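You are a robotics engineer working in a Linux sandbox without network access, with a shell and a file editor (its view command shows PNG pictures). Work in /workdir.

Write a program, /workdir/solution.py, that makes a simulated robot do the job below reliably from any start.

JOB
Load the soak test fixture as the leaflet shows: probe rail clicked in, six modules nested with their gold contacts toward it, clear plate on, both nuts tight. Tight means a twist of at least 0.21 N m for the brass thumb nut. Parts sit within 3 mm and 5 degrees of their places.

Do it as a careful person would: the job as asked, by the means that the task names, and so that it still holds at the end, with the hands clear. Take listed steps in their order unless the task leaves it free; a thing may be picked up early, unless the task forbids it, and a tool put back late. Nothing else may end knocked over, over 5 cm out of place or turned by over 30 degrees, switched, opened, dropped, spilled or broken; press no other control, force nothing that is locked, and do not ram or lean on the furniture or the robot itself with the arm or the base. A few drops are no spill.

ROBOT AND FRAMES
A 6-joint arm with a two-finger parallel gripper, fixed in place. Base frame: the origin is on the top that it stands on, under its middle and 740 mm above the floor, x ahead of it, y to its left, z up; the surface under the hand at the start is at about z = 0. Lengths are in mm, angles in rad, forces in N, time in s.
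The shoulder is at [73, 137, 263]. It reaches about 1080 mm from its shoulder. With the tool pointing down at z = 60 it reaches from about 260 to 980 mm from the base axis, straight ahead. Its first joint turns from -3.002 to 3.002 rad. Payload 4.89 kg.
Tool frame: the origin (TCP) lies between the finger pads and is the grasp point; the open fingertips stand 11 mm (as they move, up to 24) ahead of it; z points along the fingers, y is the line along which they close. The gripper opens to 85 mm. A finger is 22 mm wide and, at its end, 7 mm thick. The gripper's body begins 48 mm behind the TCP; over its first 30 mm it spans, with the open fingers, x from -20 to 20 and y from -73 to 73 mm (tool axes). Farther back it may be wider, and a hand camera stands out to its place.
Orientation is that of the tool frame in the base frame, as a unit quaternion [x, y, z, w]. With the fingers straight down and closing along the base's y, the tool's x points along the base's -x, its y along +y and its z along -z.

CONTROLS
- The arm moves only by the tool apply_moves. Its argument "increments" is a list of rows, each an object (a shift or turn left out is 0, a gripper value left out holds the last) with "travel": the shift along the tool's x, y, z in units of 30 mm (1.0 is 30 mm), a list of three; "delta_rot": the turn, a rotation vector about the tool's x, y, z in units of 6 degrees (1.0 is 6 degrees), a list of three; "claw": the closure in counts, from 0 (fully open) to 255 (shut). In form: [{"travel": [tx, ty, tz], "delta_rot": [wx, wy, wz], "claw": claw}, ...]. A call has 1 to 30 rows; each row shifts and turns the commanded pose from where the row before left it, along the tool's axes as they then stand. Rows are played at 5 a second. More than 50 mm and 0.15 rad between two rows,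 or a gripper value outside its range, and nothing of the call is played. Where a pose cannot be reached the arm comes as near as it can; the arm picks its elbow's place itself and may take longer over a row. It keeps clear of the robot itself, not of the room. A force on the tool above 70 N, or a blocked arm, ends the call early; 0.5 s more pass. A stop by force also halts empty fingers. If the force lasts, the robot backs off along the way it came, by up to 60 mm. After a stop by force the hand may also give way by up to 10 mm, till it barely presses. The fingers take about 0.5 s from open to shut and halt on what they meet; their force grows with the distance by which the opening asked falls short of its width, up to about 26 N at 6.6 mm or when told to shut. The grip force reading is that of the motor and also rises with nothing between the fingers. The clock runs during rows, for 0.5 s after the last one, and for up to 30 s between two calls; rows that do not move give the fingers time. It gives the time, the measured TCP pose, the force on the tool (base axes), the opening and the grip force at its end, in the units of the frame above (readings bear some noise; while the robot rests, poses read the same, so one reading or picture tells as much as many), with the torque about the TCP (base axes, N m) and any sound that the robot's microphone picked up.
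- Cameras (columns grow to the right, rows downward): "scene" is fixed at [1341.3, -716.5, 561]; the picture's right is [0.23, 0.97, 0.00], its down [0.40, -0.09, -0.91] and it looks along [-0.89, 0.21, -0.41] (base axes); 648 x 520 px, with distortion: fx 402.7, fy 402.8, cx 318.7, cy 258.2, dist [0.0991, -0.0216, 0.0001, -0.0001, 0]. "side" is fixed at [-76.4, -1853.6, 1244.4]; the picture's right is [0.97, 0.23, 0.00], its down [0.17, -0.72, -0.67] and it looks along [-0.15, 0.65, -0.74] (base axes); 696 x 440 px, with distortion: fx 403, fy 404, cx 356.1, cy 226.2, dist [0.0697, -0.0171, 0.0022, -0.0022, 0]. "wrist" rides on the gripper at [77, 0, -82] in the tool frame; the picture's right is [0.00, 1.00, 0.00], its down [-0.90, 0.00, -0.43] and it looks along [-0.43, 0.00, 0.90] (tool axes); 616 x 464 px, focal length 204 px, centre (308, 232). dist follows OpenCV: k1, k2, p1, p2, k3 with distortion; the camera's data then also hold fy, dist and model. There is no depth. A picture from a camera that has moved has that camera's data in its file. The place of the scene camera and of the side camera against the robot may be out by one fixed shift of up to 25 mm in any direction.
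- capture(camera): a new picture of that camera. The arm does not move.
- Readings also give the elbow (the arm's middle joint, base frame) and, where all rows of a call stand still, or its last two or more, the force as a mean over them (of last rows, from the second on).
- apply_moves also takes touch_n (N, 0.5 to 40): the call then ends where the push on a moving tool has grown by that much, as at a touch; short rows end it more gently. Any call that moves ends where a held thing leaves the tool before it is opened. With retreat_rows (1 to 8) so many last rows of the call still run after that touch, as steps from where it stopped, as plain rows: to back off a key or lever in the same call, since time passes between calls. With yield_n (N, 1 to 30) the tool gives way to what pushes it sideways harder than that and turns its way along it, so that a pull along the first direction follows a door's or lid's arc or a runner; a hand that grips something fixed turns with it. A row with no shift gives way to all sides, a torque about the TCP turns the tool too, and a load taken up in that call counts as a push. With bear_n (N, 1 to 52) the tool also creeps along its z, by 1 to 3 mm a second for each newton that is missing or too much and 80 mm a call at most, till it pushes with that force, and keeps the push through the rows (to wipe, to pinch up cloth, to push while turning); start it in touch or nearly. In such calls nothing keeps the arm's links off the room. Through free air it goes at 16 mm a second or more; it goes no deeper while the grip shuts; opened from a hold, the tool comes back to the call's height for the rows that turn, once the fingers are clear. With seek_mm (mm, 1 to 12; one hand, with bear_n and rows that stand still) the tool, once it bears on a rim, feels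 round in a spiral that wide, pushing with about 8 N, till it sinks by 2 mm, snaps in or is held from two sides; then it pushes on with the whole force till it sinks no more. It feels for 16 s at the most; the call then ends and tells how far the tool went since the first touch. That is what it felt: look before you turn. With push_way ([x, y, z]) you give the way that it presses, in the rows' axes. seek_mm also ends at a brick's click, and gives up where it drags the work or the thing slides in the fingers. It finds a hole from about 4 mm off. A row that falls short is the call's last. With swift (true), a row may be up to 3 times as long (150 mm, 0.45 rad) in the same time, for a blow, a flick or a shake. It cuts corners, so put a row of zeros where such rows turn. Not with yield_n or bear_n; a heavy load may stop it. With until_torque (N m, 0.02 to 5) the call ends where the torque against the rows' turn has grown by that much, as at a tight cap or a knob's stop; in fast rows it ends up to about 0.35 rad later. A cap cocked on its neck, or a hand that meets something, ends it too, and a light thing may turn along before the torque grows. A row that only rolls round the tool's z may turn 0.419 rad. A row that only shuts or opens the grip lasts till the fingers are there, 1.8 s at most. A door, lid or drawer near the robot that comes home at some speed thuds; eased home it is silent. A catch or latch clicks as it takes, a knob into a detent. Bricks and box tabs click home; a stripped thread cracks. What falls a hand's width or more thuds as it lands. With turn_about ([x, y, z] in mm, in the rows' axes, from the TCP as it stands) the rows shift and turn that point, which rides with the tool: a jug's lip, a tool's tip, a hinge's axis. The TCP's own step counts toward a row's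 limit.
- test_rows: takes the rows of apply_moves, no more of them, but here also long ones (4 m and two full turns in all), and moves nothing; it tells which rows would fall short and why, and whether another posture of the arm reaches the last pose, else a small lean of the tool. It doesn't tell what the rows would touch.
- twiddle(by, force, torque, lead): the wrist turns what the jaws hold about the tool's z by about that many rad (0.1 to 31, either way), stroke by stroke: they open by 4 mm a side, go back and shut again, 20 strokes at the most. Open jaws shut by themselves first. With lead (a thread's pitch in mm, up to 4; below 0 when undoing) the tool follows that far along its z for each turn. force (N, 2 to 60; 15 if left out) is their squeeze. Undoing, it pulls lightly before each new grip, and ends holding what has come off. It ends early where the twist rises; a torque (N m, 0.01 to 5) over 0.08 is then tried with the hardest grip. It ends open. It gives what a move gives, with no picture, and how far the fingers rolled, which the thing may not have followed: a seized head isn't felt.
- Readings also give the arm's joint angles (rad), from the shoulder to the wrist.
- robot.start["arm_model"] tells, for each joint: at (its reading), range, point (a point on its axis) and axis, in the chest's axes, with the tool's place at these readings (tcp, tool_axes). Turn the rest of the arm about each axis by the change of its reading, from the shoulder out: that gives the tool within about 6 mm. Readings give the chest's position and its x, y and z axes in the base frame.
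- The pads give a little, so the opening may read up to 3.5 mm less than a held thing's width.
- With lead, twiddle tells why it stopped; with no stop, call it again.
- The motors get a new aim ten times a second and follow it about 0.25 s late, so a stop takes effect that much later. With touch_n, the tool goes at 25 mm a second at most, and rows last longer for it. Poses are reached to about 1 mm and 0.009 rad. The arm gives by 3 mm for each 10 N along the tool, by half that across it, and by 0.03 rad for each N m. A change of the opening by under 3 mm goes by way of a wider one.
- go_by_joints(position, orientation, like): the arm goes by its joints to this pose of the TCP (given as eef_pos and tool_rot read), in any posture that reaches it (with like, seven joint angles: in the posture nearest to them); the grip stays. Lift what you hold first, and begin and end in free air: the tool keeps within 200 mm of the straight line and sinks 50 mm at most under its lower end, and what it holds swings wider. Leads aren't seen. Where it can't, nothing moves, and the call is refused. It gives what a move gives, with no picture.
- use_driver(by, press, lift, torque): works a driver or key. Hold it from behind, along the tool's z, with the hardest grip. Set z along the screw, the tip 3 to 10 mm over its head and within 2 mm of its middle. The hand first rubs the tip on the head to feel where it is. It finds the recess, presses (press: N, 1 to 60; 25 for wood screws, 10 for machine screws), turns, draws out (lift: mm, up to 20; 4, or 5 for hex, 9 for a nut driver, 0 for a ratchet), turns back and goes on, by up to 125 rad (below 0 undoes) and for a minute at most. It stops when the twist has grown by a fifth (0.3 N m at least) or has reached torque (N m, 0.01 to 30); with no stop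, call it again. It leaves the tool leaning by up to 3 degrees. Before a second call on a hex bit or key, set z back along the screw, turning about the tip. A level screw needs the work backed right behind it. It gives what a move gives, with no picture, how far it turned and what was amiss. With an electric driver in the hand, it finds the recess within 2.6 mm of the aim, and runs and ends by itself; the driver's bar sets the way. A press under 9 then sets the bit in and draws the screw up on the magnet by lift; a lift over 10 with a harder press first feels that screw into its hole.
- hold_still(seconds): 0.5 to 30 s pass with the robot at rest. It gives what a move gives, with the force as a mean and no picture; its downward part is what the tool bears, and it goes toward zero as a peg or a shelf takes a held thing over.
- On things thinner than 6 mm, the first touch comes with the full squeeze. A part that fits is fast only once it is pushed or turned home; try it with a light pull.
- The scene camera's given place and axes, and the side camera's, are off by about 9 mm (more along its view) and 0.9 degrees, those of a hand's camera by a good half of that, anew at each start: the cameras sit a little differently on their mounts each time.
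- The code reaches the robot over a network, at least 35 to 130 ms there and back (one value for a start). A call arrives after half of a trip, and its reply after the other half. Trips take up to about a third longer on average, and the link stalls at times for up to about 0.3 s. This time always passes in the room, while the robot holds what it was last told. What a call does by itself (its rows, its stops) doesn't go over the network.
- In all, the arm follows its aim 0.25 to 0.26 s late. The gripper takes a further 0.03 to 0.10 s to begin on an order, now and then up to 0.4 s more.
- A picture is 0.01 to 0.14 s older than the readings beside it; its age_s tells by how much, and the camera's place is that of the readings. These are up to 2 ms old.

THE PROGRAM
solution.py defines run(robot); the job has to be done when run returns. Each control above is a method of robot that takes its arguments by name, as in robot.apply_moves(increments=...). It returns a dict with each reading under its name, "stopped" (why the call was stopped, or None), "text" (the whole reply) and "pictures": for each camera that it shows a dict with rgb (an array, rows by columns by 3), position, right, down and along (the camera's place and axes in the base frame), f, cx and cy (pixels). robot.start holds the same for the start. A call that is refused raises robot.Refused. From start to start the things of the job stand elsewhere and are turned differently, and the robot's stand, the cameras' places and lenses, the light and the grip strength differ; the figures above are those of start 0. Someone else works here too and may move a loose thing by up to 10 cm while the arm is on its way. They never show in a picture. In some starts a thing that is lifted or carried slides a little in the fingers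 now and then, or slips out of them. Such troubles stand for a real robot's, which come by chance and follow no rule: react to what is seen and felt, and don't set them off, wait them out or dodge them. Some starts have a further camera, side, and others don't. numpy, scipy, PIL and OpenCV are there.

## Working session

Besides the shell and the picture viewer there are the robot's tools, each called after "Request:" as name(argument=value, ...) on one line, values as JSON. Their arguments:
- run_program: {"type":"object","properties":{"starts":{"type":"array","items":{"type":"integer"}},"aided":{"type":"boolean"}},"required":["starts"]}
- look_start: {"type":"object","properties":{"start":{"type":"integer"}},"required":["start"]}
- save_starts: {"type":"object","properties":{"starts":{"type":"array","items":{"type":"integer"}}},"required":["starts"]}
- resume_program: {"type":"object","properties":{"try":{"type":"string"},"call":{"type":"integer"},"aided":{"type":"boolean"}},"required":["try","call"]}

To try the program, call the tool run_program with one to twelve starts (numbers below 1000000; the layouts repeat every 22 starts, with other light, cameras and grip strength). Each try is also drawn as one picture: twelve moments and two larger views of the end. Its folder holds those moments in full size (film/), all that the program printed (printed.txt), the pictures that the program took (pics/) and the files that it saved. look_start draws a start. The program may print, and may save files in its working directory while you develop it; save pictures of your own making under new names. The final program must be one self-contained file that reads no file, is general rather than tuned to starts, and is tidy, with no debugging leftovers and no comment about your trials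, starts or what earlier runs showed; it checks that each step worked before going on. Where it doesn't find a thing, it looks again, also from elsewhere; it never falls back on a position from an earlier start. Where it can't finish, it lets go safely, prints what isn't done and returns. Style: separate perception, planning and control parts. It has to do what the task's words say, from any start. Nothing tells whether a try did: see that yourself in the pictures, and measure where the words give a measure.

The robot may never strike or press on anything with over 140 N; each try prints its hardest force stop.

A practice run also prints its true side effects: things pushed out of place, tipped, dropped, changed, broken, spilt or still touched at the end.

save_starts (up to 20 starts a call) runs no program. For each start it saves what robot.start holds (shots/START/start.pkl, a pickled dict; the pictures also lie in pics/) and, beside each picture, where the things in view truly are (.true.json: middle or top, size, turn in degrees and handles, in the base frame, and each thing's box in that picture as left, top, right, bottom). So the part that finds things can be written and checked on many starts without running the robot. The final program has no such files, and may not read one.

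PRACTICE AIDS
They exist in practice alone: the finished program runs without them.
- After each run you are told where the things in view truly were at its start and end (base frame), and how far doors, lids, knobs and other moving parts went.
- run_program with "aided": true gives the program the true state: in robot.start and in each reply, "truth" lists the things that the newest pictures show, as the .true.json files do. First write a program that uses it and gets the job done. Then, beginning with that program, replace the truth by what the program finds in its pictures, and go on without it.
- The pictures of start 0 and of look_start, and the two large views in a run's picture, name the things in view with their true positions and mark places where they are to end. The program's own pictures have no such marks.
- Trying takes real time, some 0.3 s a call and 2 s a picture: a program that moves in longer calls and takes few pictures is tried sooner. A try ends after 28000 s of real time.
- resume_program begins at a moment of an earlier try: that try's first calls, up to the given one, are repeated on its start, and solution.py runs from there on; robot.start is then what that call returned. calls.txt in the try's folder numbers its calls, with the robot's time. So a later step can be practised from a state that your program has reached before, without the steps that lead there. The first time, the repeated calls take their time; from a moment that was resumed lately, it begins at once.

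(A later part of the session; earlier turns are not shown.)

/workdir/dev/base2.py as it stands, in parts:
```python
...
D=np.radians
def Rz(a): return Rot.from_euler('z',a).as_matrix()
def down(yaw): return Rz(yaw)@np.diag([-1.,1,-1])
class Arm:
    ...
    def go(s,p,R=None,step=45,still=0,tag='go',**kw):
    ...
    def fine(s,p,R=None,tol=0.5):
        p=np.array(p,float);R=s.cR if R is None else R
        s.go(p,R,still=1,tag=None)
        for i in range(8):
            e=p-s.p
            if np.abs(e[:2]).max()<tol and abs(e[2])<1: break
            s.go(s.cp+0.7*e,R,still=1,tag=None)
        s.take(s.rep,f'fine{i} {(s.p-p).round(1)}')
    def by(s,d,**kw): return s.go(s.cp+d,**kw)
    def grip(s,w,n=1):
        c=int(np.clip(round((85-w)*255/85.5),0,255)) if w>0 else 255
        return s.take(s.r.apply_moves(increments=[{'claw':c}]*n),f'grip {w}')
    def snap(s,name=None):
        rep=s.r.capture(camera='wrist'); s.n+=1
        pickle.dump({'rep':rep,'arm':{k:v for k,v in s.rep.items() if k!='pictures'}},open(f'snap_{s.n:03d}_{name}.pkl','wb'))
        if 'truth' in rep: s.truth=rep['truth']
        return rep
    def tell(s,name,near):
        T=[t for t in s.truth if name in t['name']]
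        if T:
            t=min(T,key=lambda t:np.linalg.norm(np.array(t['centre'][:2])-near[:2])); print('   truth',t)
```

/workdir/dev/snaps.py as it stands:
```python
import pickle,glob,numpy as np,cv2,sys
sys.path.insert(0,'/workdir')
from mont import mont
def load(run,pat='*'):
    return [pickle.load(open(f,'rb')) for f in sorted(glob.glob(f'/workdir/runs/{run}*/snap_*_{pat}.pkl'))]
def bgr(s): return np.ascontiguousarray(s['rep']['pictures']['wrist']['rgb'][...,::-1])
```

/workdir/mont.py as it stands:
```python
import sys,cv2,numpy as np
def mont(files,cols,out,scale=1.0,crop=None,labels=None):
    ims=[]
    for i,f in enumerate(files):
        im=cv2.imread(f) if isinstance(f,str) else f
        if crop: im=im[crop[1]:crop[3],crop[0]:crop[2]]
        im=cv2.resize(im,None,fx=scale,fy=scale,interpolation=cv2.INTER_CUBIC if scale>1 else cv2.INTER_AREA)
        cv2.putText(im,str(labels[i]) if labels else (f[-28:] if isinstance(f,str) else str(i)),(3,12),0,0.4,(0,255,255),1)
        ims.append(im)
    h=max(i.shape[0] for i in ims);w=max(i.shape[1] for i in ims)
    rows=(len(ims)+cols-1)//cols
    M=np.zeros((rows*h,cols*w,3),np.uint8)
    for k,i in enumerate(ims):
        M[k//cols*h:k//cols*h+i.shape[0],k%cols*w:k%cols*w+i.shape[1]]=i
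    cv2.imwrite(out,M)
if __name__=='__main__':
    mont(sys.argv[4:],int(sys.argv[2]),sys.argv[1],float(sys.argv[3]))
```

Request:
run_program(starts=[1], aided=true)

```text
start 1: the program ran to its end; ended at 110 s after 83 calls; force stops 0; side effects: none; picture: runs/010_start1/film.png
truly, at the start (base frame, mm): silver sensor module middle [844.0, -385.0, 18.0], turned -128.0 degrees; silver sensor module middle [660.0, -118.0, 14.0], turned 54.0 degrees; silver sensor module middle [791.0, -116.0, 14.0], turned -135.0 degrees; silver sensor module middle [580.0, -107.0, 14.0], turned -128.0 degrees; silver sensor module middle [941.0, -386.0, 14.0], turned -140.0 degrees; silver sensor module middle [537.0, -444.0, 14.0], turned 33.0 degrees; clear hold-down plate middle [135.0, -271.0, 19.0], turned 179.0 degrees; white probe rail middle [307.0, -394.0, 13.0], turned -14.0 degrees; brass thumb nut middle [456.0, -170.0, 7.0], turned 27.0 degrees; brass thumb nut middle [520.0, -377.0, 7.0], turned 117.0 degrees; leaflet middle [505.0, -583.0, 133.0], turned 180.0 degrees
truly, at the end (base frame, mm): silver sensor module middle [844.0, -385.0, 18.0], turned -128.0 degrees; silver sensor module middle [660.0, -118.0, 14.0], turned 54.0 degrees; silver sensor module middle [791.0, -116.0, 14.0], turned -135.0 degrees; silver sensor module middle [580.0, -107.0, 14.0], turned -128.0 degrees; silver sensor module middle [941.0, -386.0, 14.0], turned -140.0 degrees; silver sensor module middle [537.0, -444.0, 14.0], turned 33.0 degrees; clear hold-down plate middle [135.0, -271.0, 19.0], turned 179.0 degrees; white probe rail middle [480.0, -275.0, 27.0], turned 0.0 degrees; brass thumb nut middle [456.0, -170.0, 7.0], turned 27.0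 degrees; brass thumb nut middle [520.0, -377.0, 7.0], turned 117.0 degrees; leaflet middle [505.0, -583.0, 133.0], turned 180.0 degrees; pink antistatic tray middle [803.0, -339.0, 5.0], turned -175.0 degrees
ze': [198.0, 41.0, 26.0], 'yaw': 0.0, 'tilt': 0, 'foot_top_z': [29.0, 57.0]}
ins t 95.5 p [480.2, -274.8, 54.9] d [0.2 0.2 6.9] [-0.1  0.   0. ] F [0.2, 0.3, 0.6] T [0.06, -0.1, 0.01] o 24.1 27.8 {'stopped': "stopped in row 20: the force on the tool changed by as much as was asked; the commanded pose now lies on the row's line, as far along as the tool got", 'heard': 'snap', 'stopped in row 20': "the force on the tool changed by as much as was asked; the commanded pose now lies on the row's line, as far along as the tool got"}
go t 96.7 p [480.2, -274.8, 54.9] d [0. 0. 0.] [0. 0. 0.] F [1.0, -3.8, -0.9] T [0.09, -0.08, 0.03] o 24.1 27.5 {'mean force': [0.29, -2.37, -0.62]}
   truth {'name': 'white probe rail', 'centre': [480.0, -275.0, 27.0], 'size': [198.0, 41.0, 26.0], 'yaw': 0.0, 'tilt': 0, 'foot_top_z': [14.0, 40.0]}
push t 98.2 p [480.2, -274.8, 54.9] d [0. 0. 2.] [0. 0. 0.] F [-0.7, -2.7, 4.8] T [0.08, -0.07, 0.04] o 24.1 28.2 {'mean force': [-0.49, -2.04, 5.09]}
push t 99.5 p [480.2, -274.8, 54.9] d [0. 0. 4.] [0. 0. 0.] F [-2.7, 2.1, 11.7] T [0.08, -0.08, 0.01] o 24.1 28.0 {'mean force': [-2.65, 1.69, 10.74]}
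push t 100.9 p [480.2, -274.8, 54.9] d [0. 0. 6.] [0. 0. 0.] F [-3.8, 0.1, 16.3] T [0.14, -0.03, 0.04] o 24.1 27.5 {'mean force': [-3.17, -0.04, 15.78]}
push t 102.3 p [480.2, -274.8, 54.9] d [0. 0. 8.] [0. 0. 0.] F [-3.9, 4.6, 21.7] T [0.16, 0.05, 0.04] o 24.1 28.4 {'mean force': [-4.42, 3.97, 21.71]}
push t 103.7 p [480.2, -274.8, 54.9] d [ 0.  0. 10.] [0. 0. 0.] F [-5.1, 4.6, 24.9] T [0.18, 0.02, 0.0] o 24.1 27.9 {'mean force': [-4.96, 4.75, 24.6]}
push t 105.0 p [480.3, -274.8, 54.7] d [ 0.1  0.  11.8] [-0.   0.1 -0. ] F [-6.6, 5.1, 32.0] T [0.18, 0.16, 0.0] o 24.1 27.5 {'mean force': [-6.56, 6.38, 32.41]}
   truth {'name': 'white probe rail', 'centre': [480.0, -275.0, 27.0], 'size': [198.0, 41.0, 26.0], 'yaw': 0.0, 'tilt': 0, 'foot_top_z': [14.0, 40.0]}
go t 107.1 p [480.3, -274.7, 54.7] d [0.1 0.1 1.8] [-0.1  0.1 -0. ] F [-0.5, -1.4, 5.6] T [0.08, 0.03, -0.02] o 24.1 27.7 {'mean force': [-0.46, -2.29, 4.62]}
grip 50 t 108.9 p [480.3, -274.7, 54.7] d [0.1 0.1 1.8] [-0.   0.1 -0. ] F [0.4, 0.1, -0.1] T [-0.05, 0.01, 0.0] o 50.4 0.1 {'mean force': [0.05, 0.12, 0.07]}
go t 110.1 p [478.8, -274.8, 151.0] d [-1.2  0.2  1. ] [-0.1  0.   0. ] F [-0.2, 0.6, 0.1] T [-0.05, -0.03, 0.0] o 50.4 0.1 {}
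   truth {'name': 'white probe rail', 'centre': [480.0, -275.0, 27.0], 'size': [198.0, 41.0, 26.0], 'yaw': 0.0, 'tilt': 0, 'foot_top_z': [14.0, 40.0]}
```

```bash
cd /workdir; cut -c1-230 runs/010_start1/printed.txt | sed "s/'stopped.*got\"/STOP/" | grep -v '^go t' | head -50; python3 - <<'E'
import sys; sys.path.insert(0,'dev')
from snaps import *
S=load('010')
mont([bgr(s) for s in S],4,'tmp/a.png',0.8)
E
```

```text
grip 85 t 6.6 p [701.2, -21.5, 33.4] d [ 1.2 -1.5 -1.6] [0.  0.  0.1] F [0.3, -0.4, 0.2] T [0.03, 0.0, 0.01] o 85.2 0.0 {'mean force': [0.06, -0.19, -0.2]}
touch t 10.9 p [700.4, -20.9, 10.9] d [ 0.4 -0.9 10.9] [0.  0.  0.1] F [-0.6, -0.5, 0.4] T [0.02, 0.02, 0.03] o 85.2 0.2 {'stopped': "stopped in row 18: the force on the tool changed by as much as was asked; the commanded pose now
after t 12.1 p [700.4, -20.9, 10.9] d [0. 0. 0.] [0. 0. 0.] F [0.6, 0.4, 1.0] T [0.02, -0.04, -0.01] o 85.2 0.3 {'mean force': [-0.27, 0.04, 0.37]}
up5 t 13.0 p [700.3, -20.9, 15.3] d [-0.1  0.  -0.6] [0. 0. 0.] F [0.4, 0.3, 0.5] T [0.01, 0.03, 0.01] o 85.2 0.1 {}
grip 60 t 15.0 p [699.8, -19.9, 34.7] d [-0.2  0.1 -0.3] [0.  0.  0.1] F [-0.4, -0.1, 0.6] T [0.0, 0.02, 0.0] o 60.1 0.0 {'mean force': [0.31, -0.15, 0.38]}
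touch t 18.1 p [699.5, -20.0, 18.9] d [-0.5  0.  18.9] [0.  0.  0.1] F [0.0, 0.5, 0.7] T [0.0, 0.0, 0.03] o 60.1 0.5 {'stopped': "stopped in row 12: the force on the tool changed by as much as was asked; the commanded pose now lie
after t 19.2 p [699.5, -20.0, 18.9] d [0. 0. 0.] [0. 0. 0.] F [-0.1, 0.5, 0.5] T [0.03, 0.01, -0.01] o 60.1 0.7 {'mean force': [0.0, 0.03, 0.21]}
up5 t 20.2 p [699.5, -20.8, 24.1] d [ 0.  -0.8  0.2] [0. 0. 0.] F [-0.2, 0.8, -0.1] T [-0.02, -0.02, -0.01] o 60.1 0.1 {}
grip 44 t 22.1 p [701.1, -20.7, 34.9] d [ 1.1 -0.7 -0.1] [ 0.   0.  -0.3] F [-0.8, -0.5, 0.3] T [-0.02, 0.02, -0.04] o 43.9 0.0 {'mean force': [0.08, -0.12, -0.16]}
touch t 24.9 p [700.3, -20.2, 22.0] d [ 0.3 -0.2 22. ] [ 0.   0.  -0.3] F [-0.1, 0.3, 1.1] T [0.0, 0.0, 0.04] o 43.9 0.1 {'stopped': "stopped in row 11: the force on the tool changed by as much as was asked; the commanded pose now
after t 26.1 p [700.3, -20.2, 22.0] d [0. 0. 0.] [0. 0. 0.] F [0.3, 0.6, 0.3] T [0.01, 0.0, -0.03] o 43.9 0.1 {'mean force': [-0.2, -0.34, 0.28]}
up5 t 27.0 p [700.2, -20.1, 26.4] d [-0.1  0.1 -0.6] [0. 0. 0.] F [-0.3, 0.8, -0.1] T [0.0, 0.03, 0.04] o 43.9 0.0 {}
grip 36 t 29.0 p [700.3, -19.6, 34.0] d [ 0.3  0.4 -1. ] [0.  0.  0.1] F [0.3, 0.6, 0.9] T [-0.02, 0.01, 0.04] o 36.2 0.0 {'mean force': [-0.03, -0.02, -0.27]}
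touch t 31.4 p [700.3, -20.2, 22.9] d [ 0.3 -0.2 22.9] [0.  0.  0.1] F [0.1, -0.4, 0.4] T [0.01, -0.02, 0.0] o 36.2 0.0 {'stopped': "stopped in row 10: the force on the tool changed by as much as was asked; the commanded pose now 
after t 32.6 p [700.3, -20.2, 22.9] d [0. 0. 0.] [0. 0. 0.] F [-0.4, 0.1, 0.1] T [0.01, -0.03, -0.01] o 36.2 0.1 {'mean force': [-0.15, 0.04, 0.18]}
up5 t 33.6 p [700.2, -19.6, 27.1] d [-0.1  0.6 -0.8] [0. 0. 0.] F [0.1, -0.4, -0.2] T [0.01, -0.02, -0.01] o 36.2 0.0 {}
grip 28 t 35.5 p [699.8, -19.0, 33.9] d [-0.2  1.  -1.1] [0.  0.  0.1] F [0.0, 0.5, 0.6] T [0.03, -0.02, 0.02] o 28.1 0.0 {'mean force': [-0.12, -0.2, -0.16]}
touch t 38.1 p [700.6, -19.5, 23.7] d [ 0.6  0.5 23.7] [0.  0.  0.1] F [-0.6, 0.0, 0.6] T [0.0, 0.01, 0.02] o 28.1 0.1 {'stopped': "stopped in row 10: the force on the tool changed by as much as was asked; the commanded pose now l
after t 39.2 p [700.6, -19.5, 23.7] d [0. 0. 0.] [0. 0. 0.] F [-0.2, -0.2, 0.6] T [-0.01, -0.04, -0.01] o 28.1 0.0 {'mean force': [0.21, 0.08, 0.26]}
up5 t 40.2 p [700.4, -19.6, 28.3] d [-0.2 -0.1 -0.4] [0. 0. 0.] F [0.0, 0.3, -0.7] T [-0.03, 0.0, 0.02] o 28.1 0.0 {}
grip 24 t 42.5 p [699.9, -20.6, 33.9] d [-0.1 -0.6 -1.1] [0.  0.  0.1] F [0.3, 0.0, 0.2] T [0.02, -0.01, -0.03] o 24.0 0.0 {'mean force': [-0.09, 0.08, -0.05]}
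touch t 45.0 p [699.1, -20.6, 24.1] d [-0.9 -0.6 24.1] [0.  0.  0.1] F [0.7, -0.5, 1.1] T [-0.01, -0.03, 0.01] o 24.0 0.1 {'stopped': "stopped in row 9: the force on the tool changed by as much as was asked; the commanded pose now
after t 46.1 p [699.2, -20.6, 24.2] d [0.1 0.  0.1] [0. 0. 0.] F [0.3, -0.2, 0.9] T [0.01, 0.05, -0.01] o 24.0 0.1 {'mean force': [-0.01, 0.22, -0.37]}
up5 t 47.1 p [700.0, -20.2, 29.0] d [ 0.9  0.4 -0.1] [0. 0. 0.] F [0.3, -0.2, -0.1] T [0.0, 0.02, 0.01] o 24.0 0.0 {}
grip 16 t 49.0 p [700.1, -20.3, 34.6] d [ 0.1 -0.3 -0.4] [ 0.   0.  -0.5] F [-0.5, 1.0, -0.5] T [0.0, -0.02, -0.01] o 16.0 0.0 {'mean force': [0.05, 0.23, 0.04]}
touch t 51.5 p [700.1, -20.2, 24.2] d [ 0.1 -0.2 24.2] [ 0.   0.  -0.5] F [0.8, 0.0, 0.8] T [0.0, 0.01, -0.01] o 16.0 0.1 {'stopped': "stopped in row 9: the force on the tool changed by as much as was asked; the commanded pose now
after t 52.6 p [700.1, -20.1, 24.3] d [0.  0.1 0.1] [0. 0. 0.] F [-0.6, -0.8, 0.3] T [0.02, 0.01, -0.01] o 16.0 0.0 {'mean force': [0.07, -0.13, 0.3]}
up5 t 53.6 p [699.8, -19.9, 29.3] d [-0.3  0.3  0.1] [0. 0. 0.] F [-0.2, -0.4, 0.2] T [-0.01, 0.04, -0.01] o 16.0 0.1 {}
grip 0 t 55.5 p [699.7, -19.0, 35.1] d [-0.3  1.   0.1] [0.  0.  0.1] F [-0.3, -0.1, 0.1] T [0.02, -0.01, -0.01] o 0.0 21.1 {'mean force': [0.14, -0.27, -0.15]}
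touch t 58.0 p [699.8, -19.9, 23.8] d [-0.2  0.1 23.8] [0.  0.  0.1] F [-1.6, 0.3, 0.0] T [-0.01, 0.0, 0.0] o 0.0 20.5 {'stopped': "stopped in row 9: the force on the tool changed by as much as was asked; the commanded pose now li
after t 59.2 p [699.8, -19.9, 23.8] d [0. 0. 0.] [0. 0. 0.] F [-1.1, -0.3, 0.0] T [0.03, 0.02, 0.01] o 0.0 20.9 {'mean force': [0.07, 0.18, -0.04]}
up5 t 60.2 p [699.5, -18.9, 29.1] d [-0.3  1.   0.3] [0. 0. 0.] F [-0.6, -0.7, 0.4] T [0.0, 0.02, 0.02] o 0.0 21.0 {}
grip 55 t 62.5 p [699.7, -18.5, 150.4] d [-0.3  1.5  0.4] [0. 0. 0.] F [0.4, -0.2, 0.6] T [0.0, 0.04, 0.04] o 55.4 0.0 {'mean force': [-0.14, -0.07, -0.02]}
fine7 [-0.1  0.2  0.2] t 73.9 p [306.9, -393.8, 60.2] d [1.1 1.  0.8] [-0.  -0.1  0.2] F [-0.2, -0.7, -0.2] T [0.01, -0.02, -0.02] o 55.4 0.0 {}
fine5 [-0.4  0.2  0.4] t 79.8 p [306.6, -393.8, 39.4] d [-0.2  0.2  1.5] [-0.  -0.1  0.2] F [0.6, 0.6, -0.6] T [0.0, 0.02, 0.02] o 55.4 0.1 {}
grip 0 t 81.3 p [306.8, -393.6, 40.8] d [0.  0.4 2.9] [-0.  -0.1  0.2] F [-1.1, 1.5, 5.7] T [-0.02, -0.08, 0.06] o 24.1 27.9 {'mean force': [-0.69, 1.09, 4.3]}
fine1 [-0.4 -0.3  0.6] t 90.8 p [479.6, -275.3, 70.6] d [0.4 1.  0.8] [-0.2  0.1  0. ] F [-0.5, 0.0, -2.1] T [0.0, -0.02, -0.02] o 24.1 27.5 {}
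   truth {'name': 'white probe rail', 'centre': [479.0, -275.0, 43.0], 'size': [198.0, 41.0, 26.0], 'yaw': 0.0, 'tilt': 0, 'foot_top_z': [29.0, 57.0]}
ins t 95.5 p [480.2, -274.8, 54.9] d [0.2 0.2 6.9] [-0.1  0.   0. ] F [0.2, 0.3, 0.6] T [0.06, -0.1, 0.01] o 24.1 27.8 {'stopped': "stopped in row 20: the force on the tool changed by as much as was asked; the commanded pose now l
   truth {'name': 'white probe rail', 'centre': [480.0, -275.0, 27.0], 'size': [198.0, 41.0, 26.0], 'yaw': 0.0, 'tilt': 0, 'foot_top_z': [14.0, 40.0]}
push t 98.2 p [480.2, -274.8, 54.9] d [0. 0. 2.] [0. 0. 0.] F [-0.7, -2.7, 4.8] T [0.08, -0.07, 0.04] o 24.1 28.2 {'mean force': [-0.49, -2.04, 5.09]}
push t 99.5 p [480.2, -274.8, 54.9] d [0. 0. 4.] [0. 0. 0.] F [-2.7, 2.1, 11.7] T [0.08, -0.08, 0.01] o 24.1 28.0 {'mean force': [-2.65, 1.69, 10.74]}
push t 100.9 p [480.2, -274.8, 54.9] d [0. 0. 6.] [0. 0. 0.] F [-3.8, 0.1, 16.3] T [0.14, -0.03, 0.04] o 24.1 27.5 {'mean force': [-3.17, -0.04, 15.78]}
push t 102.3 p [480.2, -274.8, 54.9] d [0. 0. 8.] [0. 0. 0.] F [-3.9, 4.6, 21.7] T [0.16, 0.05, 0.04] o 24.1 28.4 {'mean force': [-4.42, 3.97, 21.71]}
push t 103.7 p [480.2, -274.8, 54.9] d [ 0.  0. 10.] [0. 0. 0.] F [-5.1, 4.6, 24.9] T [0.18, 0.02, 0.0] o 24.1 27.9 {'mean force': [-4.96, 4.75, 24.6]}
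push t 105.0 p [480.3, -274.8, 54.7] d [ 0.1  0.  11.8] [-0.   0.1 -0. ] F [-6.6, 5.1, 32.0] T [0.18, 0.16, 0.0] o 24.1 27.5 {'mean force': [-6.56, 6.38, 32.41]}
   truth {'name': 'white probe rail', 'centre': [480.0, -275.0, 27.0], 'size': [198.0, 41.0, 26.0], 'yaw': 0.0, 'tilt': 0, 'foot_top_z': [14.0, 40.0]}
grip 50 t 108.9 p [480.3, -274.7, 54.7] d [0.1 0.1 1.8] [-0.   0.1 -0. ] F [0.4, 0.1, -0.1] T [-0.05, 0.01, 0.0] o 50.4 0.1 {'mean force': [0.05, 0.12, 0.07]}
   truth {'name': 'white probe rail', 'centre': [480.0, -275.0, 27.0], 'size': [198.0, 41.0, 26.0], 'yaw': 0.0, 'tilt': 0, 'foot_top_z': [14.0, 40.0]}
```

View /workdir/tmp/a.png

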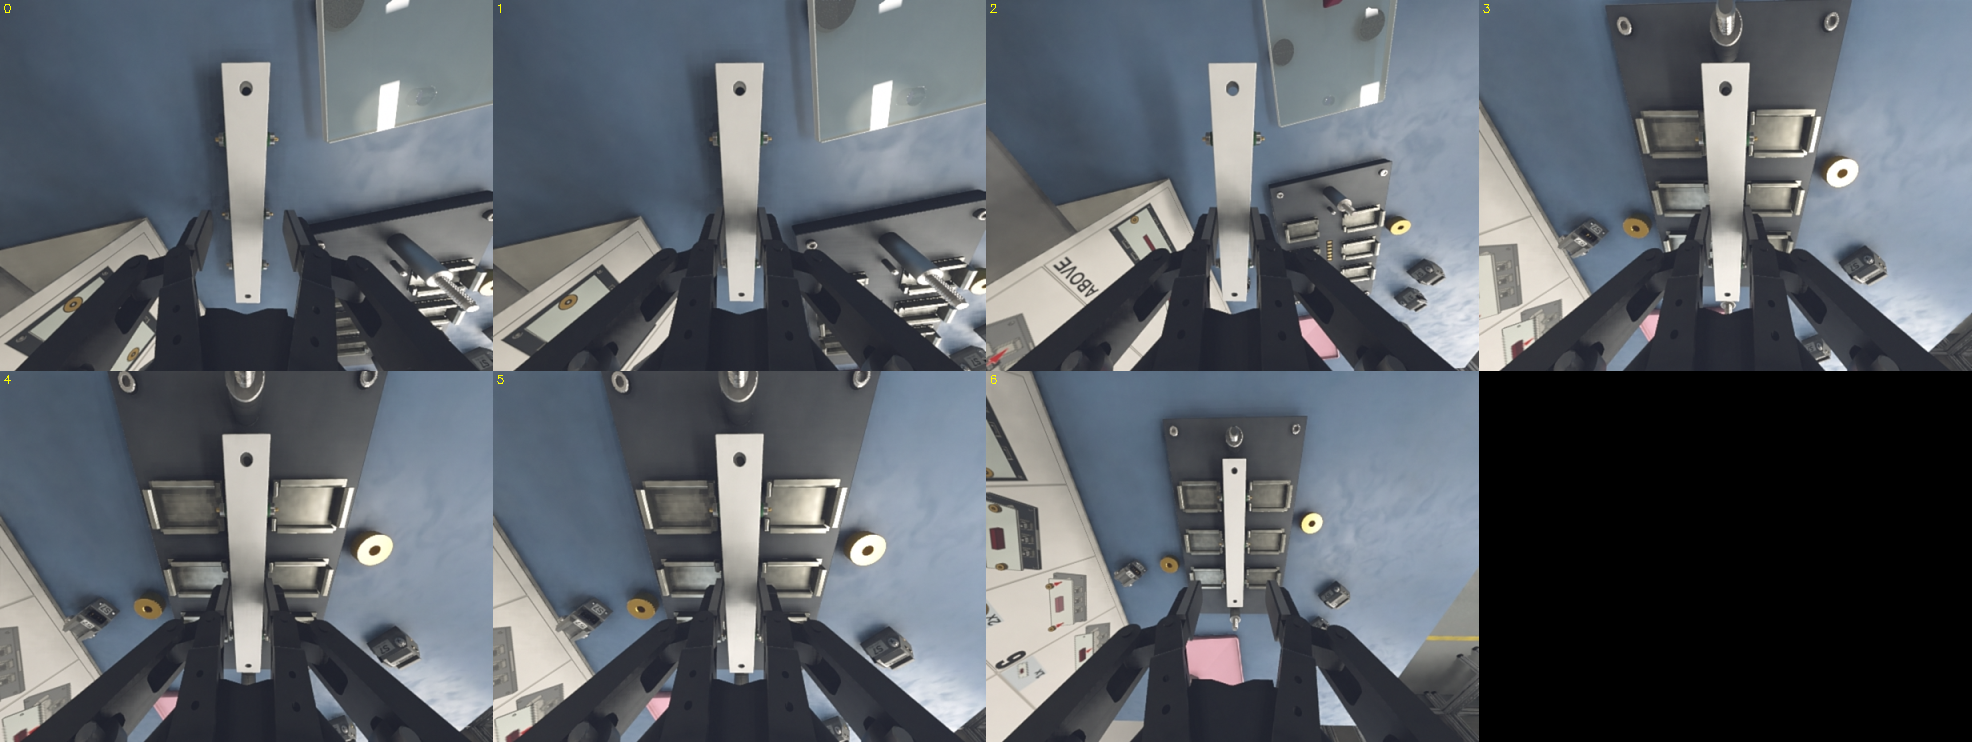

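```bash
cd /workdir; tail -3 runs/010_start1/calls.txt; cat dev/base2.py > solution.py; cat >> solution.py <<'E'
def run(robot):
    a=Arm(robot)
    F=np.array([480,-275,0.])
    cur=[0]
    def travel(p,y):
        n=int(abs(y-cur[0])/1.5)+1; p0=a.cp.copy()
        for k in range(1,n+1): a.go(p0+(np.array(p)-p0)*k/n,down(cur[0]+(y-cur[0])*k/n),tag=None)
        cur[0]=y
    def wrap(y): return (y+220)%360-220
    for (m,ym,nx,side,gy,s,off) in [((580,-107,0),-128,-60,-1,5,1,(0,0)),((660,-118,0),54,0,-1,0,1,(0,0)),((791,-116,0),-135,60,-1,5,1,(2,0)),((537,-444,0),33,-60,1,5,-1,(0,2))]:
        m=np.array(m,float); g=m+Rz(D(ym))@[0,gy,34]
        y=D(wrap(ym+90*s)); travel(g+[0,0,90],y); a.grip(50); a.go(g+[0,0,20],tag=None); a.fine(g,tol=0.7); a.snap('pre'); a.grip(0); a.snap('held')
        a.go(g+[0,0,90],step=20,still=2)
        yn=0 if side>0 else 180
        t=F+[nx,side*42.5,16]+Rz(D(yn))@[0,gy,34]+[*off,0]
        travel(t+[0,0,70],D(wrap(yn+90*s))); a.go(t+[0,0,20],step=20,tag=None); a.fine(t+[0,0,14]); a.snap('held'); a.tell('module',t)
        a.go(t+[0,0,-4],step=1.5,touch_n=6,tag='ins'); a.by([0,0,0],still=2); a.snap('in'); a.tell('module',t)
        a.by([0,0,-3],step=1.5,still=2,tag='push'); a.by([0,0,2.5],still=2)
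        a.grip(38); a.go(t+[0,0,70]); a.snap('done'); a.tell('module',t)
    # plate
    g=np.array([135,-271,41.]); travel([135,-300,150],D(-1)); a.grip(45); a.go(g+[0,0,50]); a.fine(g); a.snap('pre'); a.grip(0); a.snap('held')
    a.go(g+[0,0,100],step=15,still=2);a.snap('held'); a.tell('plate',g)
    t=F+[0,0,44+41]; a.go(t+[0,0,55],down(0),step=20); a.fine(t+[0,0,25]); a.snap('held'); a.tell('plate',t)
    a.go(t+[0,0,-4],step=1.5,touch_n=8,tag='ins'); a.by([0,0,0],still=2); a.snap('in'); a.tell('plate',t)
    a.grip(45); a.go(t+[0,0,70]); a.snap('done'); a.tell('plate',t); cur[0]=0
    g=np.array([456,-170,26.]); travel(g+[0,0,120],D(-90)); a.grip(50); a.go(g+[0,0,20]); a.fine(g); a.snap('pre'); a.grip(0); a.snap('held')
    a.go(g+[0,0,120],step=20,still=2)
    t=F+[116,0,68+26]; travel(t+[0,0,30],D(-90)); a.fine(t+[0,0,6]); a.snap('held'); a.tell('nut',t)
    a.go(t+[0,0,-10],step=1,touch_n=5,tag='ins'); a.by([0,0,0],still=2); a.snap('in'); a.tell('nut',t)
E
```

```text
81 108.9 s apply_moves
82 110.1 s apply_moves
83 110.2 s capture
```

Request:
resume_program(try="010_start1", call=82, aided=true)

```text
start 1: the program ran to its end; ended at 282 s after 165 calls; force stops 0; side effects: soak nut is still touched; picture: runs/011_start1/film.png
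truly, at the start (base frame, mm): silver sensor module middle [844.0, -385.0, 18.0], turned -128.0 degrees; silver sensor module middle [660.0, -118.0, 14.0], turned 54.0 degrees; silver sensor module middle [791.0, -116.0, 14.0], turned -135.0 degrees; silver sensor module middle [580.0, -107.0, 14.0], turned -128.0 degrees; silver sensor module middle [941.0, -386.0, 14.0], turned -140.0 degrees; silver sensor module middle [537.0, -444.0, 14.0], turned 33.0 degrees; clear hold-down plate middle [135.0, -271.0, 19.0], turned 179.0 degrees; white probe rail middle [307.0, -394.0, 13.0], turned -14.0 degrees; brass thumb nut middle [456.0, -170.0, 7.0], turned 27.0 degrees; brass thumb nut middle [520.0, -377.0, 7.0], turned 117.0 degrees; leaflet middle [505.0, -583.0, 133.0], turned 180.0 degrees
truly, at the end (base frame, mm): silver sensor module middle [844.0, -385.0, 18.0], turned -128.0 degrees; silver sensor module middle [480.0, -317.0, 35.0], turned 179.0 degrees; silver sensor module middle [540.0, -317.0, 30.0], turned 180.0 degrees; silver sensor module middle [420.0, -317.0, 30.0], turned -180.0 degrees; silver sensor module middle [941.0, -386.0, 14.0], turned -140.0 degrees; silver sensor module middle [420.0, -232.0, 30.0], turned 0.0 degrees; clear hold-down plate middle [135.0, -271.0, 19.0], turned 179.0 degrees; white probe rail middle [480.0, -275.0, 27.0], turned 0.0 degrees; brass thumb nut middle [596.0, -275.0, 72.0], turned 25.0 degrees; brass thumb nut middle [520.0, -377.0, 7.0], turned 117.0 degrees; pink antistatic tray middle [803.0, -339.0, 5.0], turned -175.0 degrees; leaflet middle [505.0, -583.0, 133.0], turned 180.0 degrees
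.3] [ 0.  -0.1 -0.1] F [0.8, -0.4, -0.1] T [0.02, 0.0, -0.02] o 0.0 19.8 {'mean force': [-0.07, 0.1, 0.04]}
   truth {'name': 'clear hold-down plate', 'centre': [135.0, -271.0, 19.0], 'size': [260.0, 112.0, 38.0], 'yaw': 179.0, 'tilt': 0, 'foot_top_z': [0.0, 38.0]}
grip 45 t 248.2 p [480.6, -277.6, 81.2] d [ 0.6 -2.6  0.2] [ 0.   0.  -0.1] F [-0.3, 1.1, 0.2] T [0.0, 0.03, 0.02] o 45.6 0.0 {'mean force': [-0.14, 0.17, 0.17]}
go t 249.2 p [479.9, -278.1, 153.8] d [-0.1 -3.1 -1.2] [ 0.  -0.1 -0.1] F [0.0, 0.5, 1.4] T [0.02, 0.0, 0.0] o 45.6 0.0 {}
   truth {'name': 'clear hold-down plate', 'centre': [135.0, -271.0, 19.0], 'size': [260.0, 112.0, 38.0], 'yaw': 179.0, 'tilt': 0, 'foot_top_z': [0.0, 38.0]}
grip 50 t 253.8 p [457.2, -173.1, 145.8] d [ 1.2 -3.1 -0.2] [ 0.  0. -0.] F [0.4, -0.4, 0.4] T [-0.02, 0.0, 0.0] o 50.5 0.1 {'mean force': [-0.09, 0.22, 0.02]}
go t 255.2 p [456.5, -171.7, 46.4] d [ 0.5 -1.7  0.4] [ 0.1  0.1 -0. ] F [-0.5, 0.5, 0.3] T [0.0, 0.0, 0.0] o 50.5 0.1 {}
fine7 [-0.5  0.3  0.7] t 264.2 p [455.5, -169.7, 26.7] d [ 0.3 -2.4  1. ] [ 0.  0. -0.] F [0.3, 0.8, -0.4] T [0.03, 0.01, 0.01] o 50.5 0.0 {}
grip 0 t 265.3 p [455.4, -169.6, 26.7] d [ 0.2 -2.3  1. ] [ 0.  0. -0.] F [-0.3, 0.0, 0.2] T [0.01, 0.01, -0.01] o 28.0 27.9 {'mean force': [0.1, 0.14, 0.49]}
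go t 267.7 p [456.6, -173.0, 145.5] d [ 0.6 -3.  -0.5] [ 0.  0. -0.] F [-0.2, -0.7, -1.0] T [0.02, 0.03, -0.03] o 28.0 27.6 {'mean force': [-0.24, -0.05, -0.42]}
fine7 [-0.2  0.5  0.3] t 277.8 p [595.8, -274.5, 100.3] d [ 0.4 -3.6  0.2] [ 0.  0. -0.] F [0.9, -0.7, -0.7] T [-0.01, 0.01, 0.0] o 28.0 28.1 {}
   truth {'name': 'brass thumb nut', 'centre': [596.0, -275.0, 81.0], 'size': [28.0, 28.0, 14.0], 'yaw': 27.0, 'tilt': 1, 'foot_top_z': [73.0, 88.0]}
ins t 280.6 p [596.1, -274.9, 92.1] d [0.1 0.1 8.1] [ 0.2  0.  -0. ] F [-0.5, 0.1, -0.7] T [0.01, -0.02, 0.0] o 28.0 27.4 {'stopped': "stopped in row 11: the force on the tool changed by as much as was asked; the commanded pose now lies on the row's line, as far along as the tool got", 'stopped in row 11': "the force on the tool changed by as much as was asked; the commanded pose now lies on the row's line, as far along as the tool got"}
go t 281.8 p [596.1, -275.0, 92.1] d [ 0.  -0.1  0. ] [ 0.1 -0.1 -0. ] F [2.7, 4.0, 0.0] T [0.06, -0.02, -0.02] o 28.0 27.0 {'mean force': [1.91, 2.82, 0.32]}
   truth {'name': 'brass thumb nut', 'centre': [596.0, -275.0, 72.0], 'size': [28.0, 28.0, 14.0], 'yaw': 25.0, 'tilt': 0, 'foot_top_z': [65.0, 79.0]}
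```

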